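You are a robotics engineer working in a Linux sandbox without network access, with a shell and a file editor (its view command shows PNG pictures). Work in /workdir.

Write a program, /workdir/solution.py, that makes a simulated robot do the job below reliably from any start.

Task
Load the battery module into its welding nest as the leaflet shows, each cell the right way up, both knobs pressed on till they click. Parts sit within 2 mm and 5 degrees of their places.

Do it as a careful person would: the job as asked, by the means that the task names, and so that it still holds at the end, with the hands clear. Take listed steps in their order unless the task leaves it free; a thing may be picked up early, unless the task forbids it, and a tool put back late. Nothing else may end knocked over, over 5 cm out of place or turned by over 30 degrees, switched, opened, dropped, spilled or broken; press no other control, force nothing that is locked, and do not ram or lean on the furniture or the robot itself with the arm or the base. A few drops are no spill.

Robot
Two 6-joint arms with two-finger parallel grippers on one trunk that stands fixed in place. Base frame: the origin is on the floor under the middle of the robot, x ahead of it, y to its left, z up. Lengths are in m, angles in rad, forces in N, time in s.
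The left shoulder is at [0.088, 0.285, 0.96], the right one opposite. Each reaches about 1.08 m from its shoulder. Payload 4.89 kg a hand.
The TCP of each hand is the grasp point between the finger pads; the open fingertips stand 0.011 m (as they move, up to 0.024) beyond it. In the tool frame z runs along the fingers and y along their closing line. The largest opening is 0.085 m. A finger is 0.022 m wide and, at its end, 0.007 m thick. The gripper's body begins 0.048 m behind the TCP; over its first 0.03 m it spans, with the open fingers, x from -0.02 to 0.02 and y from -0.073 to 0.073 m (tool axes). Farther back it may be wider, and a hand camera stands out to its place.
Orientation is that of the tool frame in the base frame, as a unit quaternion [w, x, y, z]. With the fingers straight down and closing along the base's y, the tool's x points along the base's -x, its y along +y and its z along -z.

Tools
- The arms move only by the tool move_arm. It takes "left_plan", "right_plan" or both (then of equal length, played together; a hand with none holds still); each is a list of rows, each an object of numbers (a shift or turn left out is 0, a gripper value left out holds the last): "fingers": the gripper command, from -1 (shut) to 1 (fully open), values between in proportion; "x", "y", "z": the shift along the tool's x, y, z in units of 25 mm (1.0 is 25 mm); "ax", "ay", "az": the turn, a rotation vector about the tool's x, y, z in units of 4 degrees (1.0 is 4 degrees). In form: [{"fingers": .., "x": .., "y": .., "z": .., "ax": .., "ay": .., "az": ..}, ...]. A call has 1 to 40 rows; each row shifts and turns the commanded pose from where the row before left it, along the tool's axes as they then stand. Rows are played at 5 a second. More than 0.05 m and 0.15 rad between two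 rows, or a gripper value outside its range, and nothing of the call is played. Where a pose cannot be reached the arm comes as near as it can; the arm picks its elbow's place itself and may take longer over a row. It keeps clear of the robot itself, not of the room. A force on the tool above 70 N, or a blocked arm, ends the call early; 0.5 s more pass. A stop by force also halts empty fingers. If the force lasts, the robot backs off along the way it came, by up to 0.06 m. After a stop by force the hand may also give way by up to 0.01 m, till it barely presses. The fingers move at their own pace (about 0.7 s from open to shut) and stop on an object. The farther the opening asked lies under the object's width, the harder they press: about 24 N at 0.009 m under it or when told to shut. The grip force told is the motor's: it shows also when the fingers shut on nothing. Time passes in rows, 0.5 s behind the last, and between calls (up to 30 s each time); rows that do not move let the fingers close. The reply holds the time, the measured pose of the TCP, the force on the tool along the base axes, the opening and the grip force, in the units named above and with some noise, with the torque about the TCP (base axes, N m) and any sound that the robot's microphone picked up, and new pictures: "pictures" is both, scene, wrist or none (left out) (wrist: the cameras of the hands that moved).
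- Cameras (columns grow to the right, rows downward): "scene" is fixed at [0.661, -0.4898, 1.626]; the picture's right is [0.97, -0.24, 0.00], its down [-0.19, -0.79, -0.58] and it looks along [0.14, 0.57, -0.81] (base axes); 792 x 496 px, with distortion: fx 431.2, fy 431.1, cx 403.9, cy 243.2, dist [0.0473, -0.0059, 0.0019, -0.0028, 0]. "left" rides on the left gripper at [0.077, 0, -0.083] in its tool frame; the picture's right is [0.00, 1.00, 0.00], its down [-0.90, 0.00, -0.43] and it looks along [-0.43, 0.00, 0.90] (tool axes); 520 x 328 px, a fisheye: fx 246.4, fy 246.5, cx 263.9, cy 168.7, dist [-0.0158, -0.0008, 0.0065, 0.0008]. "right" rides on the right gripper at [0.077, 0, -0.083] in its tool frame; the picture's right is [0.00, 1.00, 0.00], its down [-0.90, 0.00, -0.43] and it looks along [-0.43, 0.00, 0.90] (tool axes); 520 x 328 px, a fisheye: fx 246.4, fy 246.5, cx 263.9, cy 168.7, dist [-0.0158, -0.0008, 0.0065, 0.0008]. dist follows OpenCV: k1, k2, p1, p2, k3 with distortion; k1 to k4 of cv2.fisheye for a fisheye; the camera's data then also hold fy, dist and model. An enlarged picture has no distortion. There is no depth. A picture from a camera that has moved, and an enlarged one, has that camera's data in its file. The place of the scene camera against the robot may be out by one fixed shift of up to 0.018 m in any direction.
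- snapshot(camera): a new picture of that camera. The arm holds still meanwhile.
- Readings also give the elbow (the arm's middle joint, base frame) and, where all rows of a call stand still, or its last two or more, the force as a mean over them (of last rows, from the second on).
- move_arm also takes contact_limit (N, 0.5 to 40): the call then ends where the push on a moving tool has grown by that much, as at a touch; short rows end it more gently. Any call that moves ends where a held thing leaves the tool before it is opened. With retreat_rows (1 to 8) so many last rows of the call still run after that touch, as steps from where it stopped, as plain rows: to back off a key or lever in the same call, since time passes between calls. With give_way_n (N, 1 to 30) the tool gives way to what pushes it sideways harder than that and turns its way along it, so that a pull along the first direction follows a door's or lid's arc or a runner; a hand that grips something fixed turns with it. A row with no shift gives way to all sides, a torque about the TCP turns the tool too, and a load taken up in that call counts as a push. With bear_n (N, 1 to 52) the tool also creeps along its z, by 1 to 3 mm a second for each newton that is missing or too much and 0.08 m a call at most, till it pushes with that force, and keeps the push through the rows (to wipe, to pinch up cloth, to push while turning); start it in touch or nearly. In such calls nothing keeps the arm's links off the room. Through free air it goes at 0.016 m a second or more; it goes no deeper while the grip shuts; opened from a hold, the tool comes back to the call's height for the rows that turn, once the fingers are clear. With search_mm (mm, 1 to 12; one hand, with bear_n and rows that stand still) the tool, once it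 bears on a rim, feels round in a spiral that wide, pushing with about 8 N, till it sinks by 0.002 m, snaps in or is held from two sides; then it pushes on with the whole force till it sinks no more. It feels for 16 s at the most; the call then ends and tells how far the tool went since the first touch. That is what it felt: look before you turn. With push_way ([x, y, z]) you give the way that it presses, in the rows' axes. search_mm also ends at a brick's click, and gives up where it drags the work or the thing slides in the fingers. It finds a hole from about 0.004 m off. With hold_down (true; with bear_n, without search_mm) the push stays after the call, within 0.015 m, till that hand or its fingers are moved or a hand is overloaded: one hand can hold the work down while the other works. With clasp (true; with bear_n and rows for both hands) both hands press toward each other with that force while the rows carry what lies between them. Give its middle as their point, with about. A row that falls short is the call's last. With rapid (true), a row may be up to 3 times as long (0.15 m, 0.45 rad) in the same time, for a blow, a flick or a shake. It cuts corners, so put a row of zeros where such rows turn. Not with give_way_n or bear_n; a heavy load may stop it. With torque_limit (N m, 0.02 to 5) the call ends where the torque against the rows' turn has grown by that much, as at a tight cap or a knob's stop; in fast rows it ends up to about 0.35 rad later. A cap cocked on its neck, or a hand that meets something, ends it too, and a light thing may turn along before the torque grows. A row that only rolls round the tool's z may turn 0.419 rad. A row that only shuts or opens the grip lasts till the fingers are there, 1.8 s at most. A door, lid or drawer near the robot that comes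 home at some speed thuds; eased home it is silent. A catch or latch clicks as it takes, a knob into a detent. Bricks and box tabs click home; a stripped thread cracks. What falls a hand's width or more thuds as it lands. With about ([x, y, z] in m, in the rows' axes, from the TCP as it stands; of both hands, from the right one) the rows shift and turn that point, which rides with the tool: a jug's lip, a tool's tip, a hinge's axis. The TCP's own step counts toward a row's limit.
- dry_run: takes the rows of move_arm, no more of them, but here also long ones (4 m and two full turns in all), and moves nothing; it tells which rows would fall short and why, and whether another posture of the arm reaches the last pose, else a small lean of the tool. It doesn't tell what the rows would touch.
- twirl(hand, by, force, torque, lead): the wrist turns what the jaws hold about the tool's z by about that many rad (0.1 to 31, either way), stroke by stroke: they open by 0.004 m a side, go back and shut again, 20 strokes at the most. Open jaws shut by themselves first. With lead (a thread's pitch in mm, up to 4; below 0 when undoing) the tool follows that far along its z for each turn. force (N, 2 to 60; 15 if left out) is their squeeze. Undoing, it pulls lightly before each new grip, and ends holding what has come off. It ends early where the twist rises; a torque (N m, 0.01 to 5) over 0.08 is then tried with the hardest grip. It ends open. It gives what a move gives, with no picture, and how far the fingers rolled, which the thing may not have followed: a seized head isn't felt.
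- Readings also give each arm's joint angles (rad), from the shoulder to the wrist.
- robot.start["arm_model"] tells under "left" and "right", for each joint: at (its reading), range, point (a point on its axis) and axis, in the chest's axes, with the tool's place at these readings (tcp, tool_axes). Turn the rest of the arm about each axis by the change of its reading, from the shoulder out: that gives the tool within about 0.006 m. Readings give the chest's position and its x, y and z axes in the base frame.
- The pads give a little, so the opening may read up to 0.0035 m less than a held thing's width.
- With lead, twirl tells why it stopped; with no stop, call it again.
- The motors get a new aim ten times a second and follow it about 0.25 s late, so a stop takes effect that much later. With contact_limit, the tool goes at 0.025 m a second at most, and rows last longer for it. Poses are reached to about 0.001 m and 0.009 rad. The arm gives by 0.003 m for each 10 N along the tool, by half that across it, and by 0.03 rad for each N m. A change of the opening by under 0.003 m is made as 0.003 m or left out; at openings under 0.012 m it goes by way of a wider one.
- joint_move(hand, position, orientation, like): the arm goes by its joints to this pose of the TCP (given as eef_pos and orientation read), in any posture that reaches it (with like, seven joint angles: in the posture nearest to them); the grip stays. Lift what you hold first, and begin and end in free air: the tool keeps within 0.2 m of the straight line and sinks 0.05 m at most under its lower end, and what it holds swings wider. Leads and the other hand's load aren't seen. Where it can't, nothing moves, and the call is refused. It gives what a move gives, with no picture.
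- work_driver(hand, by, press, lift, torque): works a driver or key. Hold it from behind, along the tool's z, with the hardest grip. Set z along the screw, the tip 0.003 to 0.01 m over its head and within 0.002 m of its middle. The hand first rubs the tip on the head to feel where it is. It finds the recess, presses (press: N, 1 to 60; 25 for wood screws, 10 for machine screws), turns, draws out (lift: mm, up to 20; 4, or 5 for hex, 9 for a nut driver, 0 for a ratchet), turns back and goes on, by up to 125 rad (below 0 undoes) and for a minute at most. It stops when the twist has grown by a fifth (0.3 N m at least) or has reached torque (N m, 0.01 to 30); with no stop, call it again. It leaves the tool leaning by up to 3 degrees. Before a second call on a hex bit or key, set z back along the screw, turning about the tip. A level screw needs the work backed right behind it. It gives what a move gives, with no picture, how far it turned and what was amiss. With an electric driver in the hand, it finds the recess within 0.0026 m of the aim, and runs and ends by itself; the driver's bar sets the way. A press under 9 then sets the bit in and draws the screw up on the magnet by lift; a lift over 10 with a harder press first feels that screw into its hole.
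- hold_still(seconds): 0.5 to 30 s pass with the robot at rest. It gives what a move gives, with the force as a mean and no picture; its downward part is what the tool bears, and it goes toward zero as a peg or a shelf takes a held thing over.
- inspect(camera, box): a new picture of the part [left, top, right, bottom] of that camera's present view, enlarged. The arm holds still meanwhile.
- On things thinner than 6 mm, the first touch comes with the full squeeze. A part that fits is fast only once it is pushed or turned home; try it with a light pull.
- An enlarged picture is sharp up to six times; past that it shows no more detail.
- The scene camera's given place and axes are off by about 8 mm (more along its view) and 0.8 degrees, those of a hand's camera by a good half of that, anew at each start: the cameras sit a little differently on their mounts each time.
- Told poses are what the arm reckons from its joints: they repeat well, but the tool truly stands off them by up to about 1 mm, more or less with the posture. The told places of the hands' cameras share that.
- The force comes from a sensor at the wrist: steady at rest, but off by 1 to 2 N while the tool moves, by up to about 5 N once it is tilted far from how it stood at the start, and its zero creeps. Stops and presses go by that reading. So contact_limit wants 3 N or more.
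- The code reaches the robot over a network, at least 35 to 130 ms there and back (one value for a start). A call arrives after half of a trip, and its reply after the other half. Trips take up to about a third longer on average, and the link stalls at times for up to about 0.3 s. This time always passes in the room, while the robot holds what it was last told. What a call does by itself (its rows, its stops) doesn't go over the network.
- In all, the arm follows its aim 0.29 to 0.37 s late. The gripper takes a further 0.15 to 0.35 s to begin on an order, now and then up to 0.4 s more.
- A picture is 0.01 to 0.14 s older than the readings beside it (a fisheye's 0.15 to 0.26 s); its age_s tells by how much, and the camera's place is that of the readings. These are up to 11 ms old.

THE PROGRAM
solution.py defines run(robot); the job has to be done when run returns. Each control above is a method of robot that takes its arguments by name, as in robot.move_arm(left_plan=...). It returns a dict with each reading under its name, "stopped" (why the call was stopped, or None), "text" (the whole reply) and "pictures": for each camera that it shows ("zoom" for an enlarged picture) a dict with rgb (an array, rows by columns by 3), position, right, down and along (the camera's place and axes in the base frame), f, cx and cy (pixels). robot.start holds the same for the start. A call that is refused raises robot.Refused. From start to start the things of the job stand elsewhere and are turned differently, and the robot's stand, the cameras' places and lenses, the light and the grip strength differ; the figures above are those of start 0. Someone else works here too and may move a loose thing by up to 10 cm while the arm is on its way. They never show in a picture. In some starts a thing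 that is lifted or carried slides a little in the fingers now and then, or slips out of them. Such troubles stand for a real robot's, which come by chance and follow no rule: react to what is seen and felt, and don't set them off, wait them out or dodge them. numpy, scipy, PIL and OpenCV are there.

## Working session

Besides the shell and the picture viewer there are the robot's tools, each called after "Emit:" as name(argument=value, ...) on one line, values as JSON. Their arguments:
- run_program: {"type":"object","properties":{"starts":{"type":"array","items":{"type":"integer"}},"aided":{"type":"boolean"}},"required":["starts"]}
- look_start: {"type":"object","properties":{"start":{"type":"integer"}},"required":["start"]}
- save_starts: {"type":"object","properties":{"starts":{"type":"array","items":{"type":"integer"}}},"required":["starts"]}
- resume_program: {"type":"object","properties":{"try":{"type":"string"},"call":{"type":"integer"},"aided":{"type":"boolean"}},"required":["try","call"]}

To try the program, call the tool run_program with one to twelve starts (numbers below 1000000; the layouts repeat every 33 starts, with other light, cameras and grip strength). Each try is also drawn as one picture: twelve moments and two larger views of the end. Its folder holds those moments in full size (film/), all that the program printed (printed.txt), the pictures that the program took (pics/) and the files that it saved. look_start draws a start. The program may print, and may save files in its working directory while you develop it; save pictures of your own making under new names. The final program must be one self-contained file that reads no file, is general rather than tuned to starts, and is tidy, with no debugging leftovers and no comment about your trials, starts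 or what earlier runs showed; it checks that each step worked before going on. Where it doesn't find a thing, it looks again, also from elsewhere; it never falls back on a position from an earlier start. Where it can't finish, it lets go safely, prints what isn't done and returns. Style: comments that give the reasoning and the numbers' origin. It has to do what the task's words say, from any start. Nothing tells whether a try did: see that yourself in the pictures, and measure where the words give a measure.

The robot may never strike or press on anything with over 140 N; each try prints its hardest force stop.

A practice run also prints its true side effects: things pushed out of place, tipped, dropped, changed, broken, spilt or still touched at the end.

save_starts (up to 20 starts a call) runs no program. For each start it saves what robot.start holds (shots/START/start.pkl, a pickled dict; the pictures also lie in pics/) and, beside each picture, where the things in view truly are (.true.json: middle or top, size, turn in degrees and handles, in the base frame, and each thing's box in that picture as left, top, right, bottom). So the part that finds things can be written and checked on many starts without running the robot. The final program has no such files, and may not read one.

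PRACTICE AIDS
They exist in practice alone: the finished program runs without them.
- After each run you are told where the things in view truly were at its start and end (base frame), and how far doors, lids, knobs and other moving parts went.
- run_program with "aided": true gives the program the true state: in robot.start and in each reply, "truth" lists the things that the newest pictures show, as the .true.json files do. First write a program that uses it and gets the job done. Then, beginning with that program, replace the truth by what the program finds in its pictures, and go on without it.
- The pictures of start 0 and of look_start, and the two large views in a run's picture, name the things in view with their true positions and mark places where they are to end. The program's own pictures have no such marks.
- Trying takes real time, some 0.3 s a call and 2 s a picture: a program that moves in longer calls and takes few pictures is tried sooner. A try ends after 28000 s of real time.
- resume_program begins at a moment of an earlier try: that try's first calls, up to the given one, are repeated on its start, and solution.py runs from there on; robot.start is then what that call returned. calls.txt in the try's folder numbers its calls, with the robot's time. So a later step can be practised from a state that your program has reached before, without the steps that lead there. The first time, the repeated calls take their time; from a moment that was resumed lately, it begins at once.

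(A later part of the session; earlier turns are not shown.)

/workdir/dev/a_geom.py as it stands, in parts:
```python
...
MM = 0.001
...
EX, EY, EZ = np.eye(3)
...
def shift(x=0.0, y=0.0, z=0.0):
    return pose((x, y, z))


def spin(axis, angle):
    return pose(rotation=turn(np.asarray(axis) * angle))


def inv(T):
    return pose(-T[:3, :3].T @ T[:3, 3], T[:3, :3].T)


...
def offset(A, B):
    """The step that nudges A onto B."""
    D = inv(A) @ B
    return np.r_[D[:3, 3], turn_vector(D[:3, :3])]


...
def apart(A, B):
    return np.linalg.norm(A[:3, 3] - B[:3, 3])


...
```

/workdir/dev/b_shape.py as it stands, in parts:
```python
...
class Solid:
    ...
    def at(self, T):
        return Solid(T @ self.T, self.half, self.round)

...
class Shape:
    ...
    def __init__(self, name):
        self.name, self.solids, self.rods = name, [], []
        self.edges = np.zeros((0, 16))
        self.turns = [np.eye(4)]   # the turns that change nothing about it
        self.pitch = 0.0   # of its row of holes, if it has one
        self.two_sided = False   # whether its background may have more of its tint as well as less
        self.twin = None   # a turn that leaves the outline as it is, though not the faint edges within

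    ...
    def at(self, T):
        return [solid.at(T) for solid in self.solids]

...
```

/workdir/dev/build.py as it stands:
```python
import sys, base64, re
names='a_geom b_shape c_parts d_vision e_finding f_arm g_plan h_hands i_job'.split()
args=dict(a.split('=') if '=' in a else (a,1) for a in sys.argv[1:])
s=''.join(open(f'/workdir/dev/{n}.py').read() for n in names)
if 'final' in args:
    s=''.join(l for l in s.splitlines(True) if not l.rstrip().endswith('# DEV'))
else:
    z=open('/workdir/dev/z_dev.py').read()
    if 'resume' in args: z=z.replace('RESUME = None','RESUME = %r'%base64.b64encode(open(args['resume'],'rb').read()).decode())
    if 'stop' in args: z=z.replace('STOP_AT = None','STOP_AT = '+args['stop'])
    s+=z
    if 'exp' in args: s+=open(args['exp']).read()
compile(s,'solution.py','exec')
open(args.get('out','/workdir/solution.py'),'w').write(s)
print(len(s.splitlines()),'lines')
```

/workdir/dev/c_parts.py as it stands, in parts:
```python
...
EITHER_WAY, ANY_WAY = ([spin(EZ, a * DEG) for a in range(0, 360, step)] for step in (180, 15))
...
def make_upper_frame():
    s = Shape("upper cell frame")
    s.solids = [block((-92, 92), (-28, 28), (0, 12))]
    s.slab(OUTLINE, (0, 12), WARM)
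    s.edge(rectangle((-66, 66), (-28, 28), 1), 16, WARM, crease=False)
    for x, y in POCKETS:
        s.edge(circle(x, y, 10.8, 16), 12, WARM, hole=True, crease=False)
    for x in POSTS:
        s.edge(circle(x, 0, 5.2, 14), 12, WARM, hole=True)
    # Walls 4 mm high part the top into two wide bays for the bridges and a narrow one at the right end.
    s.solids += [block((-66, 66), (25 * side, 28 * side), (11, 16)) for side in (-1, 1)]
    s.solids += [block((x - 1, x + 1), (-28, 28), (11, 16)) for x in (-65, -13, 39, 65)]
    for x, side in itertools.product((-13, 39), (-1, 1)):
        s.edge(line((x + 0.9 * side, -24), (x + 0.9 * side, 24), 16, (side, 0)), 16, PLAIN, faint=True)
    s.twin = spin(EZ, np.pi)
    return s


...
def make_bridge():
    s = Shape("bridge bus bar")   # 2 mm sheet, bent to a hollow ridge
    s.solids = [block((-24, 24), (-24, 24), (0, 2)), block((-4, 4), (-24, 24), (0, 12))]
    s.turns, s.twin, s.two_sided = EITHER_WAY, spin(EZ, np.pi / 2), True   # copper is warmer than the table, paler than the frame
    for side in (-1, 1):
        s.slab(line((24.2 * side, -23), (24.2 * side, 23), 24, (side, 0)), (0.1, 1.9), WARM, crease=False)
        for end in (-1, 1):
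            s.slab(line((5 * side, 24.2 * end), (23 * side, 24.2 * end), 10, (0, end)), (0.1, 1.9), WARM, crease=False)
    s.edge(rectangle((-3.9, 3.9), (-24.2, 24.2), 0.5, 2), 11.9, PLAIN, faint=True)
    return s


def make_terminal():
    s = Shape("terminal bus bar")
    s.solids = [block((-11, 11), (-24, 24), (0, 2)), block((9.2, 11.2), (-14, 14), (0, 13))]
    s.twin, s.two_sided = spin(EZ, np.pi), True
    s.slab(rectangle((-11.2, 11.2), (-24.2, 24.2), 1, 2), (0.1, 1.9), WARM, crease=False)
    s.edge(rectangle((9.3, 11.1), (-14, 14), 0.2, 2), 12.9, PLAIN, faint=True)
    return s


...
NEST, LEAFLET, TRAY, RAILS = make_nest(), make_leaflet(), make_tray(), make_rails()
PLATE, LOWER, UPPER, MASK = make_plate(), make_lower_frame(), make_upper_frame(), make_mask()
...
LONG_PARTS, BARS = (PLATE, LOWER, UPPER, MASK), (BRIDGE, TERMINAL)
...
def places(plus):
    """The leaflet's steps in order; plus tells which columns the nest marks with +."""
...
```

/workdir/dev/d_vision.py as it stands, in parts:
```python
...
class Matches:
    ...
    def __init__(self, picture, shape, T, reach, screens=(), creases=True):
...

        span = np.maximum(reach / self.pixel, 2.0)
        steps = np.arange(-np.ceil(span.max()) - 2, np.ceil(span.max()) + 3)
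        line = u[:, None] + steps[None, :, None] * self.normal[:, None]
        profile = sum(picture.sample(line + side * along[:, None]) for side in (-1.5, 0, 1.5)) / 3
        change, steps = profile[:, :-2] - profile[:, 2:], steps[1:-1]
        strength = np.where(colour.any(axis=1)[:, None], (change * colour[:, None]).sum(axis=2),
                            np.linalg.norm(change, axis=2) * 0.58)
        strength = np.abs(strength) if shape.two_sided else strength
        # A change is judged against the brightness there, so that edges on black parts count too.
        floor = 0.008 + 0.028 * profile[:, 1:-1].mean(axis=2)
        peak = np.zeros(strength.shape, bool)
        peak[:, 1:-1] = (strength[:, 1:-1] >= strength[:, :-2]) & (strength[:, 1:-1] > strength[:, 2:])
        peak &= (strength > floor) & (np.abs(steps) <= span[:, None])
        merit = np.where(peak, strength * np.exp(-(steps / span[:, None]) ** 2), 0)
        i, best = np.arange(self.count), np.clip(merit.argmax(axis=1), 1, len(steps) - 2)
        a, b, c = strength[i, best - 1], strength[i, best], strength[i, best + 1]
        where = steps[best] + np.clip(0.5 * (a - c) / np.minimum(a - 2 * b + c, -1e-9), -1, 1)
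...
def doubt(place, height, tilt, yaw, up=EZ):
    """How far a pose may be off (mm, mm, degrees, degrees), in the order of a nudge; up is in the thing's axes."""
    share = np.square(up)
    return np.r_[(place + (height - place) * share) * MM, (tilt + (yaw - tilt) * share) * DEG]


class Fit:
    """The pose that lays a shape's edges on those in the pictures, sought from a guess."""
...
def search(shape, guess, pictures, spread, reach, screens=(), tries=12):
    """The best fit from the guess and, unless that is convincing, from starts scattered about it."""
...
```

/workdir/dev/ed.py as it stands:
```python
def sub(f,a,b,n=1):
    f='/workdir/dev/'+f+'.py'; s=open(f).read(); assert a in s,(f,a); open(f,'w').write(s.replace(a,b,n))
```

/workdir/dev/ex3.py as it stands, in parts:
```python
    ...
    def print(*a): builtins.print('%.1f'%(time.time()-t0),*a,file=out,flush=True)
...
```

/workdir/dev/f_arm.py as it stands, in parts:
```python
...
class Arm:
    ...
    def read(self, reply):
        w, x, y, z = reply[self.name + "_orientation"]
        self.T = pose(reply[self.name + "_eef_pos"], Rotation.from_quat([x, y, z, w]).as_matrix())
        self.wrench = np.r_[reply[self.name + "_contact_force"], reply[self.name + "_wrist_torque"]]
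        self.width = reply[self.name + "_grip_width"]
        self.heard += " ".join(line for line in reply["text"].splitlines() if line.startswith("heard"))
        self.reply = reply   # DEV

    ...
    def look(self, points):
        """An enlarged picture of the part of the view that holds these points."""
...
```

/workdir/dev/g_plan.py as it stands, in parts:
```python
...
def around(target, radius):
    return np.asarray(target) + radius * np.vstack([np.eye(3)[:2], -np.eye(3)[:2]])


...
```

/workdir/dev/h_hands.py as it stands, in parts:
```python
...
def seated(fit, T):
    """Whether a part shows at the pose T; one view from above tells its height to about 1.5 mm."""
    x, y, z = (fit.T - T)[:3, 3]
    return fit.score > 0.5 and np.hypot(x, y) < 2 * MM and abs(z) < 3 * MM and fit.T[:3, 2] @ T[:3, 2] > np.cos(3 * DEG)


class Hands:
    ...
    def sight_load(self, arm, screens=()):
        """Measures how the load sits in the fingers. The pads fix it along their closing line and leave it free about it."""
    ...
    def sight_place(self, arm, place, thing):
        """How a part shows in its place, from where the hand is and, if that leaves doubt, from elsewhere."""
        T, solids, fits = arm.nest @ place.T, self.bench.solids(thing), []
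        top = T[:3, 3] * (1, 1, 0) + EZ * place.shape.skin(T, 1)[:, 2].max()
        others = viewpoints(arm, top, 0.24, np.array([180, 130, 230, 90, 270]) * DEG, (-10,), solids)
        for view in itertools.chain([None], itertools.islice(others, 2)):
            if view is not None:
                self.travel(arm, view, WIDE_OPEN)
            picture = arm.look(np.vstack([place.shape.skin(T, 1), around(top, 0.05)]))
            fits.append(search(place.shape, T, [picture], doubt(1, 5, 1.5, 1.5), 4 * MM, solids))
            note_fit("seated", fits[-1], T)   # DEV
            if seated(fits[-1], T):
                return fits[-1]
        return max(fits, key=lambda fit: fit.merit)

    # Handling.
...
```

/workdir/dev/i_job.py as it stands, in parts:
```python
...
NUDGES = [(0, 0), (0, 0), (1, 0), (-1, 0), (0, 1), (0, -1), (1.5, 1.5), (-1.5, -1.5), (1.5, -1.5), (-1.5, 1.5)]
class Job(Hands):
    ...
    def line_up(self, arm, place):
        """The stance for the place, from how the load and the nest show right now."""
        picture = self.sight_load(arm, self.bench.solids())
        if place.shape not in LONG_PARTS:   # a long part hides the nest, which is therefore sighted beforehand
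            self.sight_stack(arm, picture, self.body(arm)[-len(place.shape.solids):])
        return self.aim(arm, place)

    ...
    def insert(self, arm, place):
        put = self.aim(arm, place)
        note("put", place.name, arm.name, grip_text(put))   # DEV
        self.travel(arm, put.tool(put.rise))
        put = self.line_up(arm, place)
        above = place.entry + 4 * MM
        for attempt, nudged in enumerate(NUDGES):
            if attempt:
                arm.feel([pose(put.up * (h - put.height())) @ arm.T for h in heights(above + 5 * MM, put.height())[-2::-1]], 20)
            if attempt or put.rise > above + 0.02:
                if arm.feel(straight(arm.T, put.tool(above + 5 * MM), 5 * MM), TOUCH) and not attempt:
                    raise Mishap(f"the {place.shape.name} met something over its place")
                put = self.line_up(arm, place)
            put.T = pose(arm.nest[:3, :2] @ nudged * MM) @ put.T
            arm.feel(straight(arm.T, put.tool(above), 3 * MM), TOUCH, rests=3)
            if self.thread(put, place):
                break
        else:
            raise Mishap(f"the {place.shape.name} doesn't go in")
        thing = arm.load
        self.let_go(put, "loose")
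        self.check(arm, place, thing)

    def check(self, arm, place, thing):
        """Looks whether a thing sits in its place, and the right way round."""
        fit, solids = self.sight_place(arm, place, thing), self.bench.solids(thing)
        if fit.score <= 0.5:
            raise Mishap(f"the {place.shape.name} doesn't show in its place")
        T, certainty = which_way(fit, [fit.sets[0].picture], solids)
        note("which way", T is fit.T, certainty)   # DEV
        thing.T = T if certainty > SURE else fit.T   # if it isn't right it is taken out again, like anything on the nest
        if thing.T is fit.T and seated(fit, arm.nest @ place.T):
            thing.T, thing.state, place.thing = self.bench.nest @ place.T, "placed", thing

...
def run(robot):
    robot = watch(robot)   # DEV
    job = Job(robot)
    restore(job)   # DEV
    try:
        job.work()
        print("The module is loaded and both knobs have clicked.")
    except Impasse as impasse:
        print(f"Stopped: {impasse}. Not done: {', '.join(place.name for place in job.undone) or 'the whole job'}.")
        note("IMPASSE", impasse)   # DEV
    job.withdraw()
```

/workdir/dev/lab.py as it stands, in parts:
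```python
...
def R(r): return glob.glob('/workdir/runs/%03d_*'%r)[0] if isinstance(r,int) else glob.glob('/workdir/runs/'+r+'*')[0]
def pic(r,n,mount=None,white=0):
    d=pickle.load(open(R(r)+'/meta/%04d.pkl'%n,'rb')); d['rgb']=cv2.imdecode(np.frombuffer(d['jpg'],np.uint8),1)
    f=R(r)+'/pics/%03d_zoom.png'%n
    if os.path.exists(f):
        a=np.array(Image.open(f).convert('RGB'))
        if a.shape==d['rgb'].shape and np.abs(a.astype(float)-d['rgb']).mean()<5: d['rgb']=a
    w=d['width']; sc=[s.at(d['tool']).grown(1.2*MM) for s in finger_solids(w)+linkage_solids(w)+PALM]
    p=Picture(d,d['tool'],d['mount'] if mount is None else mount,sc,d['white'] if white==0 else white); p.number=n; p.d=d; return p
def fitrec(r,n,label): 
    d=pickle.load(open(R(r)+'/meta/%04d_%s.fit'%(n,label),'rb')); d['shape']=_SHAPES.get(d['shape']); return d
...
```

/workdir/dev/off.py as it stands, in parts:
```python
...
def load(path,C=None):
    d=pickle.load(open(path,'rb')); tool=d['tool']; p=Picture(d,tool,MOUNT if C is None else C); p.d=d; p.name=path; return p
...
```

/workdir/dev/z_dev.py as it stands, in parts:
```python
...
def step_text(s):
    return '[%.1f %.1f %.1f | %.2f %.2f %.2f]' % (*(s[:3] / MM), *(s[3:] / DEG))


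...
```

View /workdir/view/a.png

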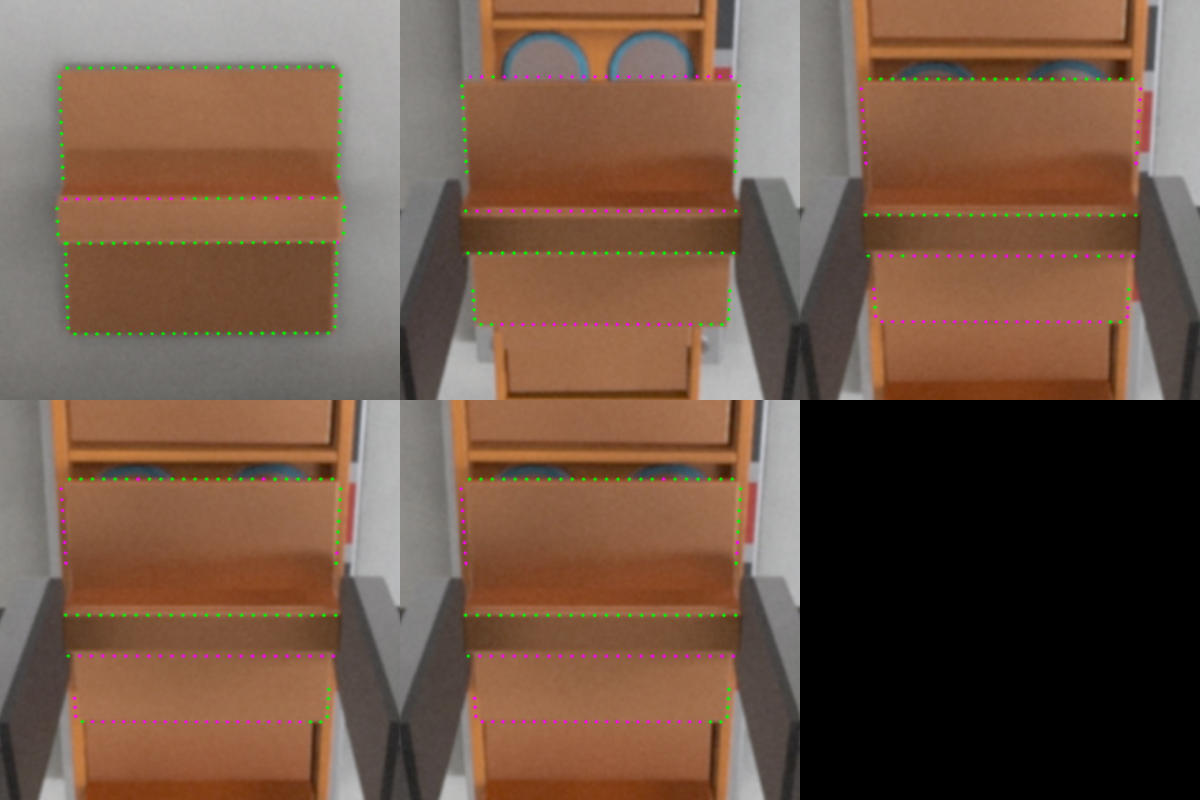

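```bash
cd /workdir && cat > /tmp/e5.py <<'EOF'
exec(open('/workdir/dev/ed.py').read())
sub('b_shape','''        self.two_sided = False   # whether its background may have more of its tint as well as less
''','')
sub('d_vision','''        strength = np.abs(strength) if shape.two_sided else strength
''','')
sub('c_parts','''    s.turns, s.twin, s.two_sided = EITHER_WAY, spin(EZ, np.pi / 2), True   # copper is warmer than the table, paler than the frame
''','''    s.turns, s.twin = EITHER_WAY, spin(EZ, np.pi / 2)
''')
sub('c_parts','s.twin, s.two_sided = spin(EZ, np.pi), True','s.twin = spin(EZ, np.pi)')
EOF
python3 /tmp/e5.py; cat > /tmp/t2.py <<'EOF'
exec(open('/workdir/dev/lab.py').read())
for r in ('016_start29','017_start29','018_start20','018_start3'):
  for f in sorted(glob.glob(R(r)+'/meta/*_seated.fit')):
    n=int(os.path.basename(f)[:4]); f=fitrec(r,n,'seated'); s=f['shape']
    if s not in BARS or n>470: continue
    T=f['guess']; p=pic(r,n); nest=T@inv([q for q in places([1,0,1,0,1]) if q.shape is s][0].T)
    st=pickle.load(open(sorted(glob.glob(R(r)+'/meta/*.state'))[0],'rb')); N=[t[1] for t in st['things'] if t[0]=='nest'][0]
    solids=NEST.at(N)+UPPER.at(N@shift(z=62*MM))
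    a=search(s,T,[p],doubt(1,5,1.5,1.5),4*MM,solids); b=Fit(s,T,[p],doubt(.8,.4,.3,1.5),2*MM,solids)
    print(r,n,s.name[:6],'dist %.0f'%(np.linalg.norm(p.eye-T[:3,3])/MM),'loose %.2f %.2f %.2f'%(a.score,a.merit,a.detail),step_text(offset(T,a.T)),'firm %.2f %.2f %.2f'%(b.score,b.merit,b.detail),step_text(offset(T,b.T)))
EOF
OPENBLAS_NUM_THREADS=1 python3 /tmp/t2.py
```

```text
016_start29 360 termin dist 180 loose 1.00 0.87 0.83 [-0.2 -0.3 -0.4 | -0.05 -0.03 -0.27] firm 1.00 0.87 0.84 [0.0 -0.3 -0.1 | -0.00 -0.02 -0.28]
017_start29 375 bridge dist 172 loose 0.69 0.63 0.60 [0.3 0.3 1.3 | -0.57 -0.04 -0.27] firm 0.67 0.59 0.51 [0.1 0.0 0.0 | -0.01 0.00 -0.62]
017_start29 377 bridge dist 254 loose 0.65 0.61 0.67 [0.3 0.1 0.1 | -0.24 0.63 0.31] firm 0.56 0.54 0.55 [0.1 0.2 0.0 | -0.01 0.00 -0.29]
017_start29 379 bridge dist 255 loose 0.61 0.50 0.64 [-0.0 -0.3 -0.4 | -0.37 0.13 -1.34] firm 0.51 0.48 0.58 [0.1 0.1 0.0 | -0.03 0.00 -1.37]
017_start29 395 bridge dist 159 loose 0.94 0.82 0.77 [0.1 -0.1 -0.9 | 0.01 -0.28 0.02] firm 0.88 0.76 0.75 [-0.6 -0.2 -0.2 | -0.00 -0.04 0.02]
018_start20 338 termin dist 191 loose 1.00 0.85 0.99 [0.2 -0.4 -1.0 | 0.20 0.41 -0.07] firm 1.00 0.85 0.96 [0.6 -0.3 -0.1 | 0.01 0.03 0.00]
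018_start20 340 termin dist 259 loose 0.88 0.76 0.93 [0.5 -0.1 -0.2 | -0.24 0.40 0.05] firm 0.85 0.74 0.92 [0.6 -0.2 -0.0 | -0.02 0.04 0.05]
018_start20 378 bridge dist 184 loose 1.00 0.86 0.85 [0.2 0.1 -1.0 | -0.20 0.14 0.07] firm 1.00 0.86 0.83 [0.2 -0.2 -0.2 | -0.01 0.01 0.12]
018_start20 380 bridge dist 259 loose 1.00 0.93 0.84 [-0.2 0.2 -1.3 | -0.10 -0.14 -0.04] firm 1.00 0.93 0.84 [-0.2 -0.4 -0.1 | -0.02 -0.02 -0.15]
018_start20 382 bridge dist 258 loose 0.98 0.81 0.85 [-0.6 -0.2 -0.7 | -0.37 -1.39 -0.19] firm 1.00 0.83 0.91 [-0.4 -0.4 -0.1 | -0.01 0.07 -0.01]
018_start20 396 bridge dist 184 loose 1.00 0.86 0.93 [-0.2 0.4 -0.8 | -0.15 0.07 0.14] firm 1.00 0.86 0.95 [-0.2 0.0 -0.1 | -0.00 0.00 0.15]
018_start20 398 bridge dist 259 loose 1.00 0.93 0.99 [-0.4 0.4 -1.2 | -0.14 0.12 0.08] firm 1.00 0.93 0.99 [-0.3 -0.1 -0.1 | -0.01 -0.00 -0.03]
018_start20 400 bridge dist 258 loose 0.96 0.82 0.88 [-0.5 0.0 -0.2 | -0.30 -1.47 0.04] firm 1.00 0.83 0.93 [-0.2 -0.2 -0.1 | -0.02 0.07 0.06]
018_start20 424 bridge dist 557 loose 0.90 0.30 0.75 [0.0 0.0 0.0 | -0.01 0.04 -0.04] firm 0.90 0.30 0.75 [0.0 0.0 0.0 | 0.00 0.00 -0.03]
018_start3 320 termin dist 177 loose 0.77 0.61 0.77 [0.3 0.8 -0.4 | 0.12 0.17 -0.22] firm 0.77 0.61 0.77 [0.1 0.7 -0.0 | 0.00 0.01 -0.24]
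018_start3 322 termin dist 255 loose 0.85 0.74 0.92 [0.5 0.1 -0.0 | -0.28 0.06 -0.44] firm 0.85 0.74 0.92 [0.5 0.1 0.0 | -0.01 0.01 -0.45]
018_start3 337 bridge dist 173 loose 0.87 0.76 0.76 [-0.2 -0.2 0.3 | -0.03 -0.17 0.03] firm 1.00 0.85 0.85 [-0.2 -0.0 0.1 | 0.00 -0.01 0.04]
018_start3 362 bridge dist 651 loose 1.00 0.17 1.00 [-0.0 0.0 1.3 | -0.03 0.05 -0.02] firm 0.00 0.00 0.00 [-0.0 0.0 0.0 | -0.00 0.00 -0.00]
018_start3 408 bridge dist 182 loose 0.85 0.76 0.67 [-1.3 -0.1 1.9 | 0.12 -0.27 0.31] firm 0.45 0.40 0.54 [-0.5 -0.0 0.0 | 0.01 -0.01 -0.04]
018_start3 410 bridge dist 255 loose 0.48 0.48 0.30 [2.1 0.1 7.7 | 0.06 -0.07 -0.11] firm 0.10 0.10 0.38 [-0.2 -0.0 0.0 | 0.00 -0.00 0.34]
018_start3 412 bridge dist 254 loose 0.71 0.62 0.73 [-0.2 0.1 0.2 | -0.19 -0.03 -0.84] firm 0.91 0.75 0.79 [-0.1 0.1 0.0 | 0.00 0.00 -0.93]
018_start3 437 bridge dist 180 loose 1.00 0.87 0.72 [0.2 0.7 -0.9 | -0.16 -0.01 0.10] firm 1.00 0.86 0.73 [0.3 0.2 -0.1 | 0.01 -0.01 0.02]
018_start3 439 bridge dist 254 loose 1.00 0.91 0.89 [0.3 0.8 -1.2 | -0.13 -0.26 0.26] firm 1.00 0.93 0.88 [0.2 0.3 -0.0 | 0.00 0.00 0.14]
018_start3 441 bridge dist 254 loose 0.98 0.81 0.85 [0.2 0.3 0.2 | -0.37 0.62 0.38] firm 0.95 0.79 0.88 [0.3 0.3 0.0 | -0.01 0.09 0.38]
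018_start3 465 bridge dist 622 loose 0.00 0.00 0.00 [0.0 0.0 0.0 | 0.00 0.00 0.00] firm 0.00 0.00 0.00 [0.0 0.0 0.0 | 0.00 0.00 0.00]
018_start3 468 bridge dist 255 loose 0.84 0.78 0.77 [-0.0 0.5 -0.9 | -0.13 0.61 0.52] firm 0.68 0.63 0.70 [-0.2 0.1 -0.0 | -0.00 0.00 0.39]
018_start3 470 bridge dist 254 loose 0.95 0.79 0.86 [-0.3 0.4 0.0 | -0.43 -0.24 0.26] firm 0.98 0.81 0.85 [-0.3 0.4 0.0 | -0.01 -0.04 0.34]
```

```bash
cd /workdir && cat > /tmp/e6.py <<'EOF'
exec(open('/workdir/dev/ed.py').read())
sub('h_hands','''    return fit.score > 0.5 and np.hypot(x, y)''','''    return fit.score > 0.5 and fit.merit > 0.4 and np.hypot(x, y)''')
sub('h_hands','''        for view in itertools.chain([None], itertools.islice(others, 2)):
''','''        for view in itertools.chain([None] * bool(apart(arm.T, T) < 0.2), itertools.islice(others, 2)):
''')
sub('h_hands','''        return max(fits, key=lambda fit: fit.merit)
''','''        return max(fits, key=lambda fit: fit.merit, default=None)
''')
sub('i_job','''        if fit.score <= 0.5:
''','''        if not fit or fit.score <= 0.5 or fit.merit <= 0.4:
''')
sub('i_job','''        picture = self.sight_load(arm, self.bench.solids())
        if place.shape not in LONG_PARTS:''','''        if place.shape in BARS:   # copper hardly shows against the orange frame; a bar that has slid is found out by touch
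            picture = arm.look(around(arm.T[:3, 3] - 0.04 * EZ, 0.06))
        else:
            picture = self.sight_load(arm, self.bench.solids())
        if place.shape not in LONG_PARTS:''')
sub('i_job','''in enumerate(NUDGES):''','''in enumerate(NUDGES[:6] if place.shape in BARS else NUDGES):''')
sub('i_job','''        print(f"Stopped: {impasse}.''','''        if "dev stop" in str(impasse): return   # DEV
        print(f"Stopped: {impasse}.''')
EOF
python3 /tmp/e6.py && python3 dev/build.py stop=0 && sed -i "s/out.append(' L'+re.search(r'score (\\\\S+)',t).group(1)\[1:\])/out.append(' L'+sc(t))/; s/out.append(' S'+re.search(r'score (\\\\S+)',t).group(1)\[1:\])/out.append(' S'+sc(t))/; s/(re.search(r'score (\\\\S+)',t).group(1)\[1:\],re/(sc(t),re/" dev/sumlog.py && sed -i "2a sc=lambda t:'%d'%round(100*float(re.search(r'score (\\\\S+)',t).group(1)))" dev/sumlog.py && python3 dev/sumlog.py 018_start20 | tail -3
```

```text
2198 lines
c424 t858 welding mask: S93 L94 L94 L99 h-0.6 seat98(z-0.8)
c446 t902 left knob: S87 L100 h6.6 L100 h1.7 k1.7 k0.4snap seat87(z0.8)
c467 t941 right knob: S92 L94 h1.2 k0.0snap seat100(z0.7)
```

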